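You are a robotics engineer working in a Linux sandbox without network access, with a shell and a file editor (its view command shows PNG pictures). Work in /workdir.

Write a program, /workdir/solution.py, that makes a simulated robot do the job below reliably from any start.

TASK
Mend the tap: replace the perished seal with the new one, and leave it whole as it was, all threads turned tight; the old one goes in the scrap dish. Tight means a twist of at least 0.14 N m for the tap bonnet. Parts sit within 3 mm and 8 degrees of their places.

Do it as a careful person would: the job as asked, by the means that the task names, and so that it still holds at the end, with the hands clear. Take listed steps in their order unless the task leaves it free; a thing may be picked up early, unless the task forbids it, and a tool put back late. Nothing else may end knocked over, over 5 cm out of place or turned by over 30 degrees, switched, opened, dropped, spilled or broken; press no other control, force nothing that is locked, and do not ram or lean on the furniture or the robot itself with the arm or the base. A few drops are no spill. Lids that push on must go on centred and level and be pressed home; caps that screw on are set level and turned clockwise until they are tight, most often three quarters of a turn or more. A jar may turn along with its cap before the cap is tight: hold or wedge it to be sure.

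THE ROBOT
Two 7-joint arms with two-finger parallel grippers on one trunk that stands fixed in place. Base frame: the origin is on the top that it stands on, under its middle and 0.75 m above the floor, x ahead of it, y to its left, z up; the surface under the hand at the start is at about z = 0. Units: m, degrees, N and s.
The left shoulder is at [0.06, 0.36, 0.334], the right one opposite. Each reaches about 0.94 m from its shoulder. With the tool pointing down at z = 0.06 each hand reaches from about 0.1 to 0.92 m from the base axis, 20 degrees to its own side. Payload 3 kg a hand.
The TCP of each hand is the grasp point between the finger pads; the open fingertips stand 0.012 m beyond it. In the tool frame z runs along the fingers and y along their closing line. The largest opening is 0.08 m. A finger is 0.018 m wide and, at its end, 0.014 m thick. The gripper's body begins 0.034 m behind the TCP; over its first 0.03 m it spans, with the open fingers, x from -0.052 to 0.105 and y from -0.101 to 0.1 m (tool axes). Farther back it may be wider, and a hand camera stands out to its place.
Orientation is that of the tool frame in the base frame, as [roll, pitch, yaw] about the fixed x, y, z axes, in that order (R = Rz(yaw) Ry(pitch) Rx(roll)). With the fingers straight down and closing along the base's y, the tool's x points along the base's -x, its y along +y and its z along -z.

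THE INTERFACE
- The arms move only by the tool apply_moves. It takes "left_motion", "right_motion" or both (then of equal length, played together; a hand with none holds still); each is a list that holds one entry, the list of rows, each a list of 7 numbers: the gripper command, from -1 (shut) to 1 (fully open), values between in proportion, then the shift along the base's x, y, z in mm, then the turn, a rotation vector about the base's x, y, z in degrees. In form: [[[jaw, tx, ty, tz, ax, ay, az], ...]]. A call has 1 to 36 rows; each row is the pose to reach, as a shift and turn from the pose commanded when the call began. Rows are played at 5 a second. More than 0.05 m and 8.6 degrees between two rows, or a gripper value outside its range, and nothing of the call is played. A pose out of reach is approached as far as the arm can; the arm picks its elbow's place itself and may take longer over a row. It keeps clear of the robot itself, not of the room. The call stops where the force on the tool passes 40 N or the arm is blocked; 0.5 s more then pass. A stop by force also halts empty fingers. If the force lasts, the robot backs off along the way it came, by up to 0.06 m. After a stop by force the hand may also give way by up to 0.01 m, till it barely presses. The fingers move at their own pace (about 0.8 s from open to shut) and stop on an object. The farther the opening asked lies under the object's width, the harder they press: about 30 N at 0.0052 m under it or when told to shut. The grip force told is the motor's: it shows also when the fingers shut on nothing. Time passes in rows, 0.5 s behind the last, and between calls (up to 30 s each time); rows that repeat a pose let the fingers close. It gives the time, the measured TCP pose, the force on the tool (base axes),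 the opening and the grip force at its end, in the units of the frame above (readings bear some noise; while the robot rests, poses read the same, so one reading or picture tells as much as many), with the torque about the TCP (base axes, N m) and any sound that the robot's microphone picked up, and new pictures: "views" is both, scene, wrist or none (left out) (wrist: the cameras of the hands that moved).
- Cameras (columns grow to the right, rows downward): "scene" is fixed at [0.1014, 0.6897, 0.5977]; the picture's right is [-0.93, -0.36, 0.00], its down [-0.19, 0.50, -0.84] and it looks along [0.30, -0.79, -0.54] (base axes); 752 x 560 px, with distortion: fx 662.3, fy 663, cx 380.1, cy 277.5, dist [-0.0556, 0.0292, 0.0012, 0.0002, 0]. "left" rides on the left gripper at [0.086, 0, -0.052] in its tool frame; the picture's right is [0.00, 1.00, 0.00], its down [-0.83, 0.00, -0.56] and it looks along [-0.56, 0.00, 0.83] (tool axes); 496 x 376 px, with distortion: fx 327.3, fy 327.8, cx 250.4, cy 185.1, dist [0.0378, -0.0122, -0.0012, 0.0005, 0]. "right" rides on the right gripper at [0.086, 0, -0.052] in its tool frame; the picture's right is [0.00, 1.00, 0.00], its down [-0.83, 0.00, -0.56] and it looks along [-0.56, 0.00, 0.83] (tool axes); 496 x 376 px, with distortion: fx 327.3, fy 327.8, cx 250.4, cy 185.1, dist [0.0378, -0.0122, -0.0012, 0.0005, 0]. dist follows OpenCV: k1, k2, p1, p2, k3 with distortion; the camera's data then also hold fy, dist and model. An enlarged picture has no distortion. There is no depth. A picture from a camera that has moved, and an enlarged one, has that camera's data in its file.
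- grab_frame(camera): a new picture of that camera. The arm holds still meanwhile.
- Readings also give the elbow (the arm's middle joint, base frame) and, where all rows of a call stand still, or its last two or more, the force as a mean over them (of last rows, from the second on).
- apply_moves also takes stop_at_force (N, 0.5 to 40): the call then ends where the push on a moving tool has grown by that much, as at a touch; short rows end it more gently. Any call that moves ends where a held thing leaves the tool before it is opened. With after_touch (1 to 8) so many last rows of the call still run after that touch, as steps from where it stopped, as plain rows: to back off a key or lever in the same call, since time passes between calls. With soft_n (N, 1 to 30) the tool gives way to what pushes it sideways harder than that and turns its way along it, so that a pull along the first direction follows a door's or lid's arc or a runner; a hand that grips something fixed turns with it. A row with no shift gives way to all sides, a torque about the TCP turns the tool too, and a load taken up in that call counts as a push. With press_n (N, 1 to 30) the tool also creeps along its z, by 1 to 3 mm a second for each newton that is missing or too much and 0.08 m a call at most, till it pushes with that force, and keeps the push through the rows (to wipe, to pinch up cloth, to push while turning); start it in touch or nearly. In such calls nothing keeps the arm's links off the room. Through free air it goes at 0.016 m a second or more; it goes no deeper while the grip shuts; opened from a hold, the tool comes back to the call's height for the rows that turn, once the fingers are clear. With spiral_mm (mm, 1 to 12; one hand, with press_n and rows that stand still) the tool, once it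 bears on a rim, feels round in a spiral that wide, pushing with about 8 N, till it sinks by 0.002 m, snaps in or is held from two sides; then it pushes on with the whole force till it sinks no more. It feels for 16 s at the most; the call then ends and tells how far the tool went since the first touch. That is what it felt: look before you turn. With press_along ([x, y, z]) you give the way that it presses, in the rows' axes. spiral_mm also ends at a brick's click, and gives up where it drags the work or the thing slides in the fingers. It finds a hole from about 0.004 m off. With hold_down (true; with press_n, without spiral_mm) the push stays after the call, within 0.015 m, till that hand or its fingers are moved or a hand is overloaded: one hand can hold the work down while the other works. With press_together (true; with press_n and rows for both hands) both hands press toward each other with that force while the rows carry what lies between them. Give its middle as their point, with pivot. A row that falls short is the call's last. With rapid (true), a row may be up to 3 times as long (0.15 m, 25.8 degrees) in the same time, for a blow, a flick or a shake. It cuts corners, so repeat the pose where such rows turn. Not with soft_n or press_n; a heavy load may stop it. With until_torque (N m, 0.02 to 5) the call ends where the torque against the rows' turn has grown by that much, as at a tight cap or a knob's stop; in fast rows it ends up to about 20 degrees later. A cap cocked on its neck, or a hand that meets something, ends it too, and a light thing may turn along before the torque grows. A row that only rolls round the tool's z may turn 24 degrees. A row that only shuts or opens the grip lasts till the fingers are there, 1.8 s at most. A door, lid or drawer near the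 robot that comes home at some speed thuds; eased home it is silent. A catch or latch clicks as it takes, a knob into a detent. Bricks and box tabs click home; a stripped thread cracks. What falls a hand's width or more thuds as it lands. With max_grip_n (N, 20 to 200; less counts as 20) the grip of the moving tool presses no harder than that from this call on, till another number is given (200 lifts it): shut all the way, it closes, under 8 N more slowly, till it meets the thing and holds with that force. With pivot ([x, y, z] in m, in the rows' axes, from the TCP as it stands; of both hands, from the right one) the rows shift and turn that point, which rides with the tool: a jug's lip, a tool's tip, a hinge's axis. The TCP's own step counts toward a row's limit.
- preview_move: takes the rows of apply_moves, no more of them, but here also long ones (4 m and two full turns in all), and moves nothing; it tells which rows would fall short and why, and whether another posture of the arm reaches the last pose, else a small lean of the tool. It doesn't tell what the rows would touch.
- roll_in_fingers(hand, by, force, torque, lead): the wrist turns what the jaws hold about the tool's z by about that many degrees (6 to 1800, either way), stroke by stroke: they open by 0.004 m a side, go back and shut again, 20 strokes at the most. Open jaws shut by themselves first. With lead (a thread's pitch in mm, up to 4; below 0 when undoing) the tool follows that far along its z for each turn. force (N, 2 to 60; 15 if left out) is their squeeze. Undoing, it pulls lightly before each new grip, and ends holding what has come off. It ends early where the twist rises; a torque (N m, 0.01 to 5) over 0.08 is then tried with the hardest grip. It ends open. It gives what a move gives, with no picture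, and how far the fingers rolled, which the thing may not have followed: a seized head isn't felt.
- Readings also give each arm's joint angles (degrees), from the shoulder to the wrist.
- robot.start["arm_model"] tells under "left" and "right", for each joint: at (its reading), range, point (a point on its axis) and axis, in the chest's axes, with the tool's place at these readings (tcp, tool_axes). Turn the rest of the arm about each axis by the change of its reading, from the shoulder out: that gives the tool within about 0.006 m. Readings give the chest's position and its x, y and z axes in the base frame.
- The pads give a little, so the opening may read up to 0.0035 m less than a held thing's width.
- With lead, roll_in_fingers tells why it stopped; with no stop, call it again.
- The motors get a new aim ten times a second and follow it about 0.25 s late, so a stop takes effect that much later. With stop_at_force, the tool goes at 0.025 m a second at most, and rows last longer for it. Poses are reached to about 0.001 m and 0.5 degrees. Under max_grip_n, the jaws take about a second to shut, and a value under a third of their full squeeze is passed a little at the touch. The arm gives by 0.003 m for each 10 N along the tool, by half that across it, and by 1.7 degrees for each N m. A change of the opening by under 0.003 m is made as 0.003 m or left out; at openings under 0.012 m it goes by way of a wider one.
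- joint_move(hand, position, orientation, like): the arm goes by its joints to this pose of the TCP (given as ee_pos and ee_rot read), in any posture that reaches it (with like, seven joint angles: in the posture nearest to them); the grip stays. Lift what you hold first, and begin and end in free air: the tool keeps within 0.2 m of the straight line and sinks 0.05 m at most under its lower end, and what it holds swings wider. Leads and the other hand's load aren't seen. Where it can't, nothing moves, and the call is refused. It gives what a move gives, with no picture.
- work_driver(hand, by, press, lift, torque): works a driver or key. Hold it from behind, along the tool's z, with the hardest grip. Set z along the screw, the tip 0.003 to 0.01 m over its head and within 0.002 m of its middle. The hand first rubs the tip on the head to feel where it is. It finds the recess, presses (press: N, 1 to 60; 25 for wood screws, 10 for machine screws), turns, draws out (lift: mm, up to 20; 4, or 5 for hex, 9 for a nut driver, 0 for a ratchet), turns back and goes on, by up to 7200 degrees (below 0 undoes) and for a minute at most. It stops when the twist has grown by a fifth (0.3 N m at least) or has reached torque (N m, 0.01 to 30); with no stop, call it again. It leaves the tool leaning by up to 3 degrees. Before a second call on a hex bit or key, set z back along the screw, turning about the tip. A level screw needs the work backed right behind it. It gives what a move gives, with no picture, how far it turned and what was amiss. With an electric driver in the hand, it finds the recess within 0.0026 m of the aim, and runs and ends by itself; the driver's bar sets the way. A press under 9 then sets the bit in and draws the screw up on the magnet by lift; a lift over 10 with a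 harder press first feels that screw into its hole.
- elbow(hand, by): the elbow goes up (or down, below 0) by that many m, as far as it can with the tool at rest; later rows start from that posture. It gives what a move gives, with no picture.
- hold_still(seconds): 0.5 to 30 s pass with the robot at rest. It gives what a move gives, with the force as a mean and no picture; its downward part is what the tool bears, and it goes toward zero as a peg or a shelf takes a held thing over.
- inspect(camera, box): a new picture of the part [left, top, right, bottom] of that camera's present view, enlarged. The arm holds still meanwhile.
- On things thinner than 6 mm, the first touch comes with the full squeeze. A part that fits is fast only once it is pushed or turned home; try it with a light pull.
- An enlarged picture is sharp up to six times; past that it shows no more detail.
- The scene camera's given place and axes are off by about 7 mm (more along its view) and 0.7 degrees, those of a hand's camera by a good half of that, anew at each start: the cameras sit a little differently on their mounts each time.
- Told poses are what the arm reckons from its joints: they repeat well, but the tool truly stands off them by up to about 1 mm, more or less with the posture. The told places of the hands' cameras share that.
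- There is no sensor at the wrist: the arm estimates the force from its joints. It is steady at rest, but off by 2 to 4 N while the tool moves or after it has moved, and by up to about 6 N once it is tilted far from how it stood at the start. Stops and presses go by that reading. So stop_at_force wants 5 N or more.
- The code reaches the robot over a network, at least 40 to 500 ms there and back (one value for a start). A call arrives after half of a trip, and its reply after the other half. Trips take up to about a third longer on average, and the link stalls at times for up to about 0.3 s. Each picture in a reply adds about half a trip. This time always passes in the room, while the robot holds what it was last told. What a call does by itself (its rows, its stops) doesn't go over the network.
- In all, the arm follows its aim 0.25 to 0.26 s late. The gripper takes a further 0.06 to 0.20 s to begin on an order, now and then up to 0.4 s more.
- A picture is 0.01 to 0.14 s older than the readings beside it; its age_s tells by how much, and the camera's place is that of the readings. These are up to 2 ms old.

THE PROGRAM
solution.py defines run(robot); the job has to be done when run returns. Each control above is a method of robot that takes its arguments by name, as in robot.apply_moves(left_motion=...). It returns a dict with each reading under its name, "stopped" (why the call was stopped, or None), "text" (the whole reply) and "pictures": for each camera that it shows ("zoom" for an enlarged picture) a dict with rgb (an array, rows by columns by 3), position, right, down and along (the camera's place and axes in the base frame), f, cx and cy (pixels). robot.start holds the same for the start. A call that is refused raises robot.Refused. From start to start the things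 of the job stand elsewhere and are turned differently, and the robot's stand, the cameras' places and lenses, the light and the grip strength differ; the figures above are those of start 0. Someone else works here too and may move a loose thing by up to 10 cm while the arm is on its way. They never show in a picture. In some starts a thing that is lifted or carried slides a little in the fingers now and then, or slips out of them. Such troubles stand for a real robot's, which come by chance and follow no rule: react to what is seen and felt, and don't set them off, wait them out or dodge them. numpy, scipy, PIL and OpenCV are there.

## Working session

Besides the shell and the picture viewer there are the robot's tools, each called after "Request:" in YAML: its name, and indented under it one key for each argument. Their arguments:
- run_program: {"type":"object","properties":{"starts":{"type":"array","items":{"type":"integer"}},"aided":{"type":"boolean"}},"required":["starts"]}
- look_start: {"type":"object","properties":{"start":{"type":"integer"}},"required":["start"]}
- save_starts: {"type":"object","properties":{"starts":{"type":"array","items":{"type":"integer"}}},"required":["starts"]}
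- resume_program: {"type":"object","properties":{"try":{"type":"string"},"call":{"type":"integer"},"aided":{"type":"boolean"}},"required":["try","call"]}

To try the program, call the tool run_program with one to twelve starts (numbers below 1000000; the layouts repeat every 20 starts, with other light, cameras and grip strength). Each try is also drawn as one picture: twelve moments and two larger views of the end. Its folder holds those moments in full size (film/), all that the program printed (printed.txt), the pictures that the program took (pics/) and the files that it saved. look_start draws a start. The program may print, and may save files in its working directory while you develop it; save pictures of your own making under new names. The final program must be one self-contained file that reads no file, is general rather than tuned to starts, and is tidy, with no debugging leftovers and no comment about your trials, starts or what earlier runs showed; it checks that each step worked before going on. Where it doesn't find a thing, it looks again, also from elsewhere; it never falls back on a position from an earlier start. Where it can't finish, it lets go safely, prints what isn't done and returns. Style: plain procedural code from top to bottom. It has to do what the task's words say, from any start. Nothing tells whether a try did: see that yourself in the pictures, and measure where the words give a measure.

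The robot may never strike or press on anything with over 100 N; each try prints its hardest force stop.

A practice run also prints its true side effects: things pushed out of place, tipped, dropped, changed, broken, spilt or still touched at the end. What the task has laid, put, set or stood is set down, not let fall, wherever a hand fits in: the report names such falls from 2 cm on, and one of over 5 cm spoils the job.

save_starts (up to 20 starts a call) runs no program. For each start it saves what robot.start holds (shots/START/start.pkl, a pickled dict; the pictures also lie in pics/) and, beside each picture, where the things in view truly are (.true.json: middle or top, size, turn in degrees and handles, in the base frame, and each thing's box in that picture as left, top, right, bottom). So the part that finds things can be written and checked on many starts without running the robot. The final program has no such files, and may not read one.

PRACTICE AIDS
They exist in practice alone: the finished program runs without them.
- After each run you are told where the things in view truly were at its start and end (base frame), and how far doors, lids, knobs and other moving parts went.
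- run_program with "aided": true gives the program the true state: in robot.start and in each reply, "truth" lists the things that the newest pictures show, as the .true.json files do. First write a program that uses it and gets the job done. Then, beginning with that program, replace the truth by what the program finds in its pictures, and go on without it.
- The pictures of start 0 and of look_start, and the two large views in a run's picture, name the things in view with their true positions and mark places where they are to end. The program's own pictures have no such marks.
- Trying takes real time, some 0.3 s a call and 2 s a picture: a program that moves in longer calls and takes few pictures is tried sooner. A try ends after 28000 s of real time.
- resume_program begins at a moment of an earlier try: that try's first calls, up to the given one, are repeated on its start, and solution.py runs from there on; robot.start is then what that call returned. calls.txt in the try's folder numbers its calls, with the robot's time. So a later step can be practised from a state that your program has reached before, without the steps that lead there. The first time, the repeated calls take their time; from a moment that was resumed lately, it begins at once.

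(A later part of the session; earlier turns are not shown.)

```bash
cd /workdir; cat dev/p3_fit.py dev/p4_find.py
```

```text
# ---------------------------------------------------------------- fitting shapes to edges

def strokes(starts, ends, spacing=0.0015):
    """Points along straight edges, each with the edge's direction."""
    rows = [np.zeros((0, 6))]
    for a, b in zip(starts, ends):
        count = int(np.linalg.norm(b - a) / spacing + 0.7)
        shares = (np.arange(count)[:, None] + 0.5) / max(count, 1)
        rows.append(np.hstack([a + shares * (b - a), np.tile(unit(b - a), (count, 1))]))
    return np.vstack(rows)


def lathe(profile, block=None, core=()):
    """A turned shape from its (radius, height) profile in mm, perhaps with a convex block's corners
    or with a core that hides edges but has none."""
    section = np.zeros((480, 160), np.uint8)
    cv2.fillPoly(section, [np.round(5 * np.array([*profile, *core]) + (0, 100)).astype(np.int32)], 1)
    return {"profile": np.array(profile) / 1000, "section": cv2.erode(section, np.ones((3, 3), np.uint8)), "block": block}


def outline(shape, eye):
    """The shape's edges that an eye sees, as rows of point and direction, all in the shape's frame."""
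    if "edges" in shape:
        return shape["edges"]
    rows, bearing = [], np.arctan2(eye[1], eye[0])
    for (r0, s0), (r1, s1) in zip(shape["profile"], shape["profile"][1:]):
        a = bearing + np.linspace(0, 2 * np.pi, int(r0 / 0.00024), endpoint=False)
        rows.append(np.column_stack([r0 * np.cos(a), r0 * np.sin(a), s0 + 0 * a, -np.sin(a), np.cos(a), 0 * a]))
        grazing = (r0 + (r1 - r0) / (s1 - s0) * (eye[2] - s0)) / np.hypot(*eye[:2]) if s1 > s0 else 1
        if abs(grazing) < 1:
            ways = [np.array([np.cos(a), np.sin(a), 0]) for a in bearing + np.arccos(grazing) * np.array([-1, 1])]
            rows.append(strokes([r0 * way + s0 * Z for way in ways], [r1 * way + s1 * Z for way in ways]))
    rows = np.vstack(rows)
    if shape["block"] is not None:
        across = np.linalg.svd(eye[None])[2][1:]
        flat, others = (((p - eye) @ across.T / ((p - eye) @ eye)[:, None]).astype(np.float32) for p in (shape["block"], rows[:, :3]))
        rim = cv2.convexHull(flat, returnPoints=False).ravel()
        sides, offsets = flat[np.roll(rim, 1)] - flat[rim], others[:, None] - flat[rim]
        covered = (sides[:, 0] * offsets[..., 1] < sides[:, 1] * offsets[..., 0]).all(1)
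        rows = np.vstack([rows[~covered], strokes(shape["block"][rim], shape["block"][np.roll(rim, 1)], 0.001)])
    rays = rows[:, None, :3] + np.geomspace(0.0006, 0.06, 26)[:, None] * ((eye - rows[:, :3]) / np.linalg.norm(eye))[:, None]
    heights = np.clip(np.round(5000 * rays[..., 2] + 100), 0, 479).astype(int)
    radii = np.clip(np.round(5000 * np.hypot(rays[..., 0], rays[..., 1])), 0, 159).astype(int)
    return rows[~shape["section"][heights, radii].any(1)]


def trace(view, shape, p, frame):
    """The shape's outline in a view: its points, their normals in the picture and the pixels to a metre."""
    rows = outline(shape, (view["position"] - p) @ frame)
    points = p + rows[:, :3] @ frame.T
    along = project(view, points + 1e-4 * rows[:, 3:] @ frame.T) - project(view, points)
    normals = along[:, ::-1] * (1, -1) / (np.linalg.norm(along, axis=1, keepdims=True) + 1e-9)
    return points, normals, view["focal"][0] / max((points.mean(0) - view["position"]) @ view["axes"][:, 2], 0.02)


def contrast(view, pixels, ways, blur):
    """How much the colour changes across these pixels along these ways."""
    if blur not in view:
        view[blur] = np.log(cv2.GaussianBlur(view["rgb"].astype(np.float32), (0, 0), blur) + 60)
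    ahead, behind = (cv2.remap(view[blur], (pixels + sign * blur * ways).astype(np.float32), None, cv2.INTER_LINEAR,
                               borderValue=(np.nan,) * 3) for sign in (1, -1))
    return np.nan_to_num(np.linalg.norm(ahead - behind, axis=-1))


def match_edges(view, shape, p, frame, shifts):
    """The score and the place of the shift that lays the shape's outline best on edges."""
    points, normals, scale = trace(view, shape, p, frame)
    points, normals = points[::1 + len(points) // 150], normals[::1 + len(points) // 150]
    pixels = project(view, points + shifts[:, None])
    blur = float(np.clip(round(0.001 * scale) / 2, 1, 3))
    edge = np.maximum(contrast(view, pixels, normals, blur) - contrast(view, pixels, normals[:, ::-1] * (1, -1), blur), 0)
    scores = (edge / (edge + 0.08)).mean(1)
    return scores.max(), p + shifts[scores.argmax()]


def fit(sights, p, frame, slack, first=None, axes=None):
    """Settle a pose on the edges in some (view, shape) pairs; slack is how far it may shift (m) and turn (degrees)
    in its own axes. Returns the pose and the share of the outline that found an edge."""
    def posed(change):
        return p + axes @ change[:3], turn(axes @ change[3:]) @ frame

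    slack, axes = np.array(slack), frame if axes is None else axes
    change = np.r_[np.zeros(3) if first is None else (first - p) @ axes, np.zeros(3)]
    for reach in (0.0012, 0.001, 0.0008, 0.0006, 0.0005, 0.0004, 0.0004):
        slopes, gaps, weights = [], [], []
        for view, shape in sights:
            points, normals, scale = trace(view, shape, *posed(change))
            pixels = project(view, points)
            width = max(reach * scale, 1.0)
            steps = np.linspace(-2.5 * width, 2.5 * width, 41)
            edge = contrast(view, pixels + steps[:, None, None] * normals, normals, 1.2)
            peaks = edge[1:-1] * (edge[1:-1] >= edge[:-2]) * (edge[1:-1] > edge[2:])
            nearest = (peaks * np.exp(-0.5 * (steps[1:-1, None] / width) ** 2)).argmax(0)
            gap, strength = steps[1:-1][nearest], peaks[nearest, np.arange(len(points))]
            local = (points - posed(change)[0]) @ posed(change)[1]
            nudged = [posed(change + 0.01 * nudge) for nudge in np.diag(slack)]
            slopes.append(np.array([((project(view, q + local @ f.T) - pixels) * normals).sum(1) for q, f in nudged]).T * 100 / scale)
            gaps.append(gap / scale)
            weights.append(strength ** 2 / (strength ** 2 + 0.06 ** 2) / (1 + (1.5 * gap / width) ** 4))
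        slopes, gaps, weights = np.vstack(slopes), np.concatenate(gaps), np.concatenate(weights)
        pull = slopes.T * weights / 0.0005 ** 2
        change = change + slack * np.linalg.solve(pull @ slopes + np.eye(6), pull @ gaps - change / slack)
    return (*posed(change), weights.mean())


def find_level(view, shape, p, yaws, reach, step):
    """The score and the pose of a shape that stands level at p's height, within reach of p."""
    steps = np.arange(-reach, reach + 1e-4, step)
    (score, p), frame = max(((match_edges(view, shape, p, turn(Z, yaw), lattice(steps, steps, [0])), turn(Z, yaw))
                             for yaw in yaws), key=lambda found: found[0][0])
    for _ in range(2):
        p, frame, _ = fit([(view, shape)], p, frame, [0.01, 0.01, 1e-5, 0.01, 0.01, 5 if len(yaws) > 1 else 0.01])
    return score, (p, frame)


def finger_edges(opening):
    """Where the dark pads meet the fingers, in the tool frame."""
    half, back, tip = 0.0087, -0.0049, 0.0091
    starts, ends = [], []
    for side in (1, -1):
        inner, outer = side * (opening / 2 + 0.003), side * (opening / 2 + 0.0098)
        starts += [(half, outer, back + 0.001), (half - 0.001, outer, back), (half, inner, tip)]
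        ends += [(half, outer, tip - 0.001), (0.001 - half, outer, back), (half, outer - side * 0.001, tip)]
    return {"edges": strokes(np.array(starts), np.array(ends), 0.0005)}


def calibrate(view):
    """Correct the camera's mount so that it shows the fingers where they are."""
    arm = arms[view["hand"]]
    fingers = finger_edges(arm["opening"])
    steps = np.linspace(-0.009, 0.009, 19)
    first = match_edges(view, fingers, arm["p"], arm["frame"], lattice(steps, steps, steps))[1]
    p, frame, found = fit([(view, fingers)], arm["p"], arm["frame"], [0.005] * 3 + [0.4] * 3, first)
    if found > 0.45:
        arm["calibrated"] = True
        mount(view, (view["position"] - p) @ frame, frame.T @ view["axes"])


def true_up(view, shape, p, frame):
    """Swing the camera's mount about the fingers till a far view shows a shape where it was found from close by."""
    score, (seen, _) = find_level(view, shape, p, [heading(frame[:, 0])], 0.012, 0.001)
    if score > 0.38:
        swing = turn(np.degrees(np.cross(*(unit((q - view["tool"][0]) @ view["tool"][1]) for q in (seen, p)))))
        mount(view, *(swing @ old for old in arms[view["hand"]]["mount"]))


# ---------------------------------------------------------------- reading the bench

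TRAY_Z, DISH_Z, PLATE_Z, NECK_Z = 0.005, 0.009, 0.017, 0.075
RIMS = {"tray": (0.52, 0.24, 0.015), "plate": (0.14, 0.115, PLATE_Z), "dish": (0.1, 0.08, 0.026)}
TRAY_TINT = np.array([-0.32, -0.225])
CELL = 0.002
GRID = np.stack(np.meshgrid(np.arange(0.02, 0.58, CELL), np.arange(-0.56, 0.56, CELL), [TRAY_Z], indexing="ij"), -1)[:, :, 0]


def rim_of(name, inward=0.0):
    """The top edge of the tray, the stand's plate or the dish, in its own frame; x is its short way."""
    length, width, z = RIMS[name]
    corners = np.array([(1, 1, 1), (-1, 1, 1), (-1, -1, 1), (1, -1, 1)]) * (width / 2 - inward, length / 2 - inward, z)
    return strokes(corners, np.roll(corners, 1, 0), 0.005)


def inset(name, points):
    """How far points lie inside that edge."""
    p, frame = world[name]
    return (np.array(RIMS[name][1::-1]) / 2 - np.abs(((points - p) @ frame)[..., :2])).min(-1)


def floor_at(points):
    return np.select([inset(name, points) > 0 for name in ("plate", "dish", "tray")], [PLATE_Z, DISH_Z, TRAY_Z], 0.0)[()]


def find_rim(views, name, p, yaws):
    """Look for that edge near p and note where it is. False if it does not show."""
    view = min(views, key=lambda view: apart(view["position"], p))
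    score, pose = find_level(view, {"edges": rim_of(name)}, at_height(p, 0), yaws, 0.03, 0.002)
    note(name, score)
    if score > 0.4:
        world[name] = pose
    return score > 0.4


def set_tap(p):
    """Note where the tap's axis is; its stand and the parts in it go with it."""
    frame = world["plate"][1]
    world.update(tap=at_height(p, 0), plate=(at_height(p, 0) + 0.0075 * frame[:, 0], frame))
    for name in world["seated"]:
        world["parts"][name] = at_height(p, PARTS[name]["seat"]), np.eye(3)


def plan_of(views):
    """The tints of the bench as seen from above, each cell from the camera most nearly over it, and its uneven cells."""
    plan, nearest = np.full(GRID.shape, np.nan, np.float32), np.full(GRID.shape[:2], np.inf)
    rough = np.zeros(GRID.shape[:2], bool)
    for view in views:
        pixels = project(view, GRID).astype(np.float32)
        height, width = view["rgb"].shape[:2]
        distance = np.linalg.norm(GRID - view["position"], axis=-1)
        better = (pixels > 1).all(-1) & (pixels < (width - 2, 0.75 * height)).all(-1) & (distance < nearest)
        seen = cv2.remap(tints(view, 0.8), pixels, None, cv2.INTER_LINEAR, borderMode=cv2.BORDER_REPLICATE)
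        dips = cv2.morphologyEx(seen[..., 2], cv2.MORPH_BLACKHAT, np.ones((9, 9), np.uint8))
        plan[better], nearest[better], rough[better] = seen[better], distance[better], dips[better] > 0.11
    return plan, rough


def read_bench(views):
    """Find the tray, the tap, the dish and the leaflet's foot in overhead views. False if one is missing."""
    for view in views:
        tint = tints(view)
        green = (tint[..., 0] < -0.22) & (tint[..., 1] < 0)
        if "cast" not in arms[view["hand"]] and green.sum() > 1000:
            arms[view["hand"]]["cast"] = np.median(tint[green][:, :2], 0) - TRAY_TINT
    plan, rough = plan_of(views)
    trays, grey = blobs(opened(coloured(plan, "green"), 3), 0.03 / CELL ** 2), coloured(plan, "grey")
    if not trays:
        return False
    centre, size, angle = cv2.minAreaRect((1000 * GRID[trays[0]][:, :2]).astype(np.float32))
    world["tray"] = np.r_[centre, 0] / 1000, turn(Z, angle + 90 * (size[0] > size[1]))
    paper = opened(grey & (inset("tray", GRID) < -0.004) & (GRID[..., 0] > world["tray"][0][0]), 5)
    paper[-1] = True
    paper = blobs(paper | (np.isnan(plan[..., 0]) & (GRID[..., 0] > 0.4)), 1)[0]
    world["fence"] = GRID[paper.argmax(0), np.arange(GRID.shape[1])][::6]
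    grey &= ~np.maximum.accumulate(paper) & (inset("tray", GRID) > -0.12)
    grey &= np.all([apart(GRID, arm["model"]["point"][0]) > 0.12 for arm in arms.values()], 0)
    for name, side in (("plate", 0.115), ("dish", 0.08)):
        cover = cv2.blur(grey.astype(np.float32), (int(side / CELL),) * 2)
        if not find_rim(views, name, GRID.reshape(-1, 3)[cover.argmax()], range(-90, 90, 3)):
            return False
        grey &= inset(name, GRID) < -0.015
    tap = world["plate"][0] - 0.0075 * world["plate"][1][:, 0]
    set_tap(tap if apart(tap, world["tap"]) > 0.012 else world["tap"])
    rough &= trays[0] & (inset("tray", GRID) > 0.012) & (inset("plate", GRID) < -0.01) & (inset("dish", GRID) < -0.015)
    if not world["last"]:
        world["bumps"] = GRID[rough] + 0.008 * Z
    return True


# ---------------------------------------------------------------- finding the parts

def rounded(corners, radius):
    ball = lattice(*[np.linspace(-1, 1, 4)] * 3)
    return (corners[:, None] + radius * ball / np.linalg.norm(ball, axis=1, keepdims=True)).reshape(-1, 3)


HANDLE = np.vstack([lattice([-x, x], [-3, 3], [s]) for x, s in ((6.8, 46.2), (10, 68.5), (8.8, 70.5))]) / 1000
BONNET = lathe([(0, 0), (18.2, 0), (18.3, 21.6), (13.3, 31), (9.1, 34), (9.1, 44.2), (0, 44.2)], rounded(HANDLE, 0.0015))
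SEAL = lathe([(0, 0), (7, 0), (10, 4.2), (10, 12), (4, 12), (4, 45), (3, 46), (0, 46)])
STEM = lathe([(0, 22), (4, 22), (4, 45), (3, 46), (0, 46)])
SPRING = lathe([(0, 0), (7, 0), (7, 22), (0, 22)])
WIRE = np.array([turn(Z, 360 * t) @ (0.00585, 0, np.interp(t, [0, 1, 6, 7], [0.001, 0.0021, 0.0209, 0.022]))
                 for t in np.linspace(0, 7, 141)])
NECK = lathe([(0, -0.6), (17.6, -0.6), (17.6, 5.5), (13.5, 5.5), (13.5, 17.4), (10.5, 17.4), (10.5, 11)],
             core=[(7.5, 11), (7.5, 40), (0, 40)])

# Along a part, from its foot: mark is the middle of its coloured piece, grip is where the TCP goes when it stands
# and holds are where it may go when it lies. seat is the height of its foot in the tap.
PARTS = {"bonnet": dict(shape=BONNET, colour="red", height=0.072, mark=0.058, grip=0.06, holds=(0.024, 0.06), seat=0.081),
         "spring": dict(shape=SPRING, colour=None, height=0.022, mark=0.011, grip=0.021, holds=(0.018,), seat=0.087),
         "old seal": dict(shape=SEAL, colour="brown", height=0.046, mark=0.017, grip=0.04, holds=(0.008, 0.033), seat=NECK_Z),
         "new seal": dict(shape=SEAL, colour="blue", height=0.046, mark=0.007, grip=0.04, holds=(0.033, 0.008), seat=NECK_Z)}


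def skin(name, p, frame):
    """Points all over a part."""
    shape = PARTS[name]["shape"]
    radii, heights = strokes(*(np.insert(ends, 1, 0, 1) for ends in (shape["profile"][1:-2], shape["profile"][2:-1])), 0.005)[:, [0, 2]].T
    radii, heights = np.r_[radii, shape["profile"][:, 0]], np.r_[heights, shape["profile"][:, 1]]
    points = [np.column_stack([radii * np.cos(a), radii * np.sin(a), heights]) for a in np.arange(12) * np.pi / 6]
    if name == "bonnet":
        points.append(lattice([-1, 0, 1], [-0.0045, 0.0045], np.linspace(0.047, 0.072, 6)))
        points[-1][:, 0] *= 0.16 * points[-1][:, 2]
    return p + np.vstack(points) @ frame.T


def middle(name, pose):
    return pose[0] + pose[1][:, 2] * PARTS[name]["height"] / 2


def on_tap(pose):
    return apart(pose[0], world["tap"]) < 0.025 and pose[0][2] > 0.06


def marks(view, name):
    """Pixels where the part may be, the likeliest first: patches of its colour, or for the spring, of fine wire."""
    height, width = view["rgb"].shape[:2]
    scale = view["focal"][0] / np.linalg.norm(on_level(view, (width / 2, height / 2), 0.02) - view["position"])
    if name != "spring":
        mask = coloured(tints(view), PARTS[name]["colour"])
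        return [middle_of(patch) for patch in blobs(opened(mask, max(1, int(0.0015 * scale))), (0.007 * scale) ** 2)]
    light = np.log(cv2.GaussianBlur(view["rgb"].astype(np.float32).mean(2), (0, 0), max(0.6, 0.00025 * scale)) + 20)
    disc = cv2.getStructuringElement(cv2.MORPH_ELLIPSE, (int(0.004 * scale) | 1,) * 2)
    wiry = cv2.morphologyEx(light, cv2.MORPH_CLOSE, disc) - cv2.morphologyEx(light, cv2.MORPH_OPEN, disc)
    wiry = cv2.GaussianBlur(np.minimum(wiry, 0.6), (0, 0), 0.0045 * scale)
    peaks = (wiry >= cv2.dilate(wiry, np.ones((int(0.025 * scale) | 1,) * 2))) & (wiry > 0.08)
    return list(np.argwhere(peaks)[np.argsort(-wiry[peaks]), ::-1])


def grain(light, scale):
    """Where fine lines run in a grey picture, bright or dark, and which way."""
    light = cv2.GaussianBlur(light, (0, 0), max(0.00035 * scale, 0.6))
    xx, yy, xy = (cv2.Sobel(light, -1, *order) * (0.001 * scale) ** 2 for order in ((2, 0), (0, 2), (1, 1)))
    lines = cv2.GaussianBlur(np.dstack([xx * xx + yy * yy + 2 * xy * xy, xx * xx - yy * yy, 2 * xy * (xx + yy)]), (0, 0), 0.0003 * scale)
    lines = lines / (lines[..., :1] + 1) * (0.8, 1, 1)
    return np.pad(lines[1:-1, 1:-1], ((1, 1), (1, 1), (0, 0))).astype(np.float32)


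def match_wire(view, p, frame, slack):
    """The score and the place, at most slack away, at which the spring's wire best explains the fine lines."""
    scale = view["focal"][0] / np.clip((p - view["position"]) @ view["axes"][:, 2], 0.05, 1)
    if "grain" not in view:
        view["grain"] = grain(np.log(view["rgb"][..., ::2].mean(2) + 30), scale)
    centre, half, reach = p + 0.011 * frame[:, 2], int(0.016 * scale), int(slack * scale)
    pixel = project(view, centre)
    patch = cv2.getRectSubPix(view["grain"], (2 * (half + reach) + 1,) * 2, np.clip(pixel, 0, 1000).tolist())
    best = (0, p)
    for spin in range(0, 360, 60):
        drawn = np.zeros((2 * half + 1,) * 2, np.uint8)
        path = project(view, p + WIRE @ (frame @ turn(Z, spin)).T) - pixel + half
        cv2.polylines(drawn, [np.round(16 * path).astype(np.int32)], False, 255, max(1, round(0.0008 * scale)), cv2.LINE_AA, 4)
        _, score, _, corner = cv2.minMaxLoc(cv2.matchTemplate(patch, grain(drawn / 500, scale), cv2.TM_CCOEFF_NORMED) - 0.2)
        if score > best[0]:
            best = score, p + on_level(view, pixel + corner - reach, centre[2]) - centre
    return best


def attitudes(name):
    """The ways in which a part may lie, the commoner ones first, each lot with its handicap."""
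    def lot(tilts, spin=90, step=7, full=360):
        return [turn(Z, way) @ turn(Y, tilt) @ turn(Z, spin) for way in range(0, full, step) for tilt in tilts]

    if name == "spring":
        return [(0, [np.eye(3), *lot([90], step=10, full=180)]), (0.12, lot([30, 60], step=20))]
    if name == "bonnet":
        return [(0, lot([0], step=12, full=180)), (0.01, lot([100]) + lot([91], spin=0)), (0.05, lot([15, 35, 60, 78, 90, 112]))]
    return [(0, [np.eye(3)]), (0.01, lot([100])), (0.05, lot([15, 35, 60, 78, 90, 112, 128, 145]))]


def lay(view, name, pixel, frame):
    """The score and the place of a part in this attitude, with its mark near this pixel."""
    part = PARTS[name]
    rise = -skin(name, -part["mark"] * frame[:, 2], frame)[:, 2].min()
    ground = on_level(view, pixel, TRAY_Z + rise)
    floors = {floor_at(on_level(view, pixel, z + rise)) for z in (0, PLATE_Z)}
    if apart(on_level(view, pixel, part["seat"] + rise), world["tap"]) < 0.025:
        floors.add(part["seat"])
    places = [on_level(view, pixel, floor + rise) - part["mark"] * frame[:, 2] for floor in floors]
    if name == "spring":
        return max((match_wire(view, p, frame, 0.009) for p in places), key=lambda found: found[0])
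    steps, depths = np.linspace(-0.004, 0.004, 9), [-0.005, 0, 0.005, 0.011] if view["position"][2] < 0.3 else [0]
    shifts = lattice(steps, steps, depths) @ np.vstack([view["axes"].T[:2], unit(view["position"] - ground)])
    return max((match_edges(view, part["shape"], p, frame, shifts) for p in places), key=lambda found: found[0])


def sight(views, name, near):
    """How well these views show the part near a point, and its pose there (None if they do not)."""
    seen = []
    for view in views:
        offs = [(apart(on_level(view, pixel, near[2]), near), *pixel) for pixel in marks(view, name)[:5]]
        if offs and min(offs)[0] < 0.06:
            seen.append((view, np.array(min(offs)[1:])))
    best, pose, clearest = 0.24, None, None
    for handicap, frames in attitudes(name) if seen else []:
        for frame in frames:
            scores, places = zip(*(lay(view, name, pixel, frame) for view, pixel in seen))
            tipped = name in world["parts"] and abs(tilt_of(frame) - tilt_of(world["parts"][name][1])) > 45
            score = (np.mean(scores) + max(scores)) / 2 - handicap - 0.03 * tipped
            if score > best:
                best, pose, clearest = score, (places[np.argmax(scores)], frame), seen[np.argmax(scores)][0]
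        if best > 0.54:
            break
    note(name, best)
    if pose is None or name == "spring":
        return best, pose
    sights, upright = [(clearest, PARTS[name]["shape"])], tilt_of(pose[1]) < 1
    slack = [0.01, 0.01, 0.004 if clearest["position"][2] < 0.3 else 1e-5, *[0.01 if upright else 3] * 2, 5]
    for _ in range(2):
        pose = fit(sights, *pose, slack, axes=np.eye(3))[:2]
    if upright and abs(floor_at(pose[0]) - pose[0][2]) < 0.0025:
        foot = on_level(clearest, project(clearest, pose[0]), floor_at(pose[0]))
        pose = fit(sights, foot, pose[1], [0.01, 0.01, 1e-5, 0.01, 0.01, 5])[:2]
    return best, pose


def find_tap(view):
    """Note where a close view shows the tap, by its bonnet or, when that is off, by its neck."""
    whole = "bonnet" in world["seated"]
    if whole:
        score, pose = find_level(view, BONNET, at_height(world["tap"], PARTS["bonnet"]["seat"]), range(0, 180, 10), 0.016, 0.0008)
    else:
        score, pose = find_level(view, NECK, at_height(world["tap"], NECK_Z), [0], 0.014, 0.0005)
    note("tap", score, 1000 * (pose[0] - world["tap"])[:2])
    if score < 0.36:
        raise RuntimeError("the tap is not where it was")
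    set_tap(pose[0])
    if whole:
        world["parts"]["bonnet"] = pose


def sample(view, points):
    pixels = project(view, points).astype(np.float32)
    return cv2.remap(tints(view), pixels.reshape(1, -1, 2), None, cv2.INTER_LINEAR).reshape(points.shape)


def shows_seated(view, name):
    """Whether a close view shows the spring or a seal down in its place in the tap."""
    p = at_height(world["tap"], PARTS[name]["seat"])
    if name == "spring":
        front = 0.006 * unit(at_height(view["position"] - p, 0))
        light = sample(view, p + np.array([turn(Z, a) @ front + lattice([0], [0], np.linspace(0.008, 0.02, 25)) for a in (-15, 0, 15)]))[..., 2]
        ripple = np.abs(light[:, 3:] - light[:, :-3]).mean()
        note("seated", ripple)
        return ripple > 0.125
    steps = np.linspace(-0.002, 0.002, 9)
    score = match_edges(view, STEM, p, np.eye(3), lattice(steps, steps, [0]))[0]
    stem, head, rim = (coloured(sample(view, p + ring(radius, height)), PARTS[name]["colour"]).mean()
                       for radius, height in ((0.002, 0.043), (0.008, 0.012), (0.0135, 0.018)))
    note("seated", score, stem, head, rim)
    return score > 0.2 and stem + head > 0.08 and rim < 0.22


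def carried(held, p, frame):
    return p + frame @ held["p"], frame @ held["frame"]


def check_hold(robot, hand):
    """See how far the bonnet has slid in the fingers."""
    arm = arms[hand]
    p, frame = carried(arm["held"], arm["p"], arm["frame"])
    view, steps = zoom(robot, hand, middle("bonnet", (p, frame)), 0.036), np.linspace(-0.008, 0.008, 23)
    score, first = match_edges(view, BONNET, p, frame, lattice(steps, [0], steps) @ arm["frame"].T)
    seen = fit([(view, BONNET)], first, frame, [0.002, 0.0005, 0.002, 0.01, 0.01, 1])[0]
    note("hold", score, 1000 * (seen - p) @ arm["frame"])
    if score > 0.33:
        arm["held"]["p"] = (seen - arm["p"]) @ arm["frame"]
```

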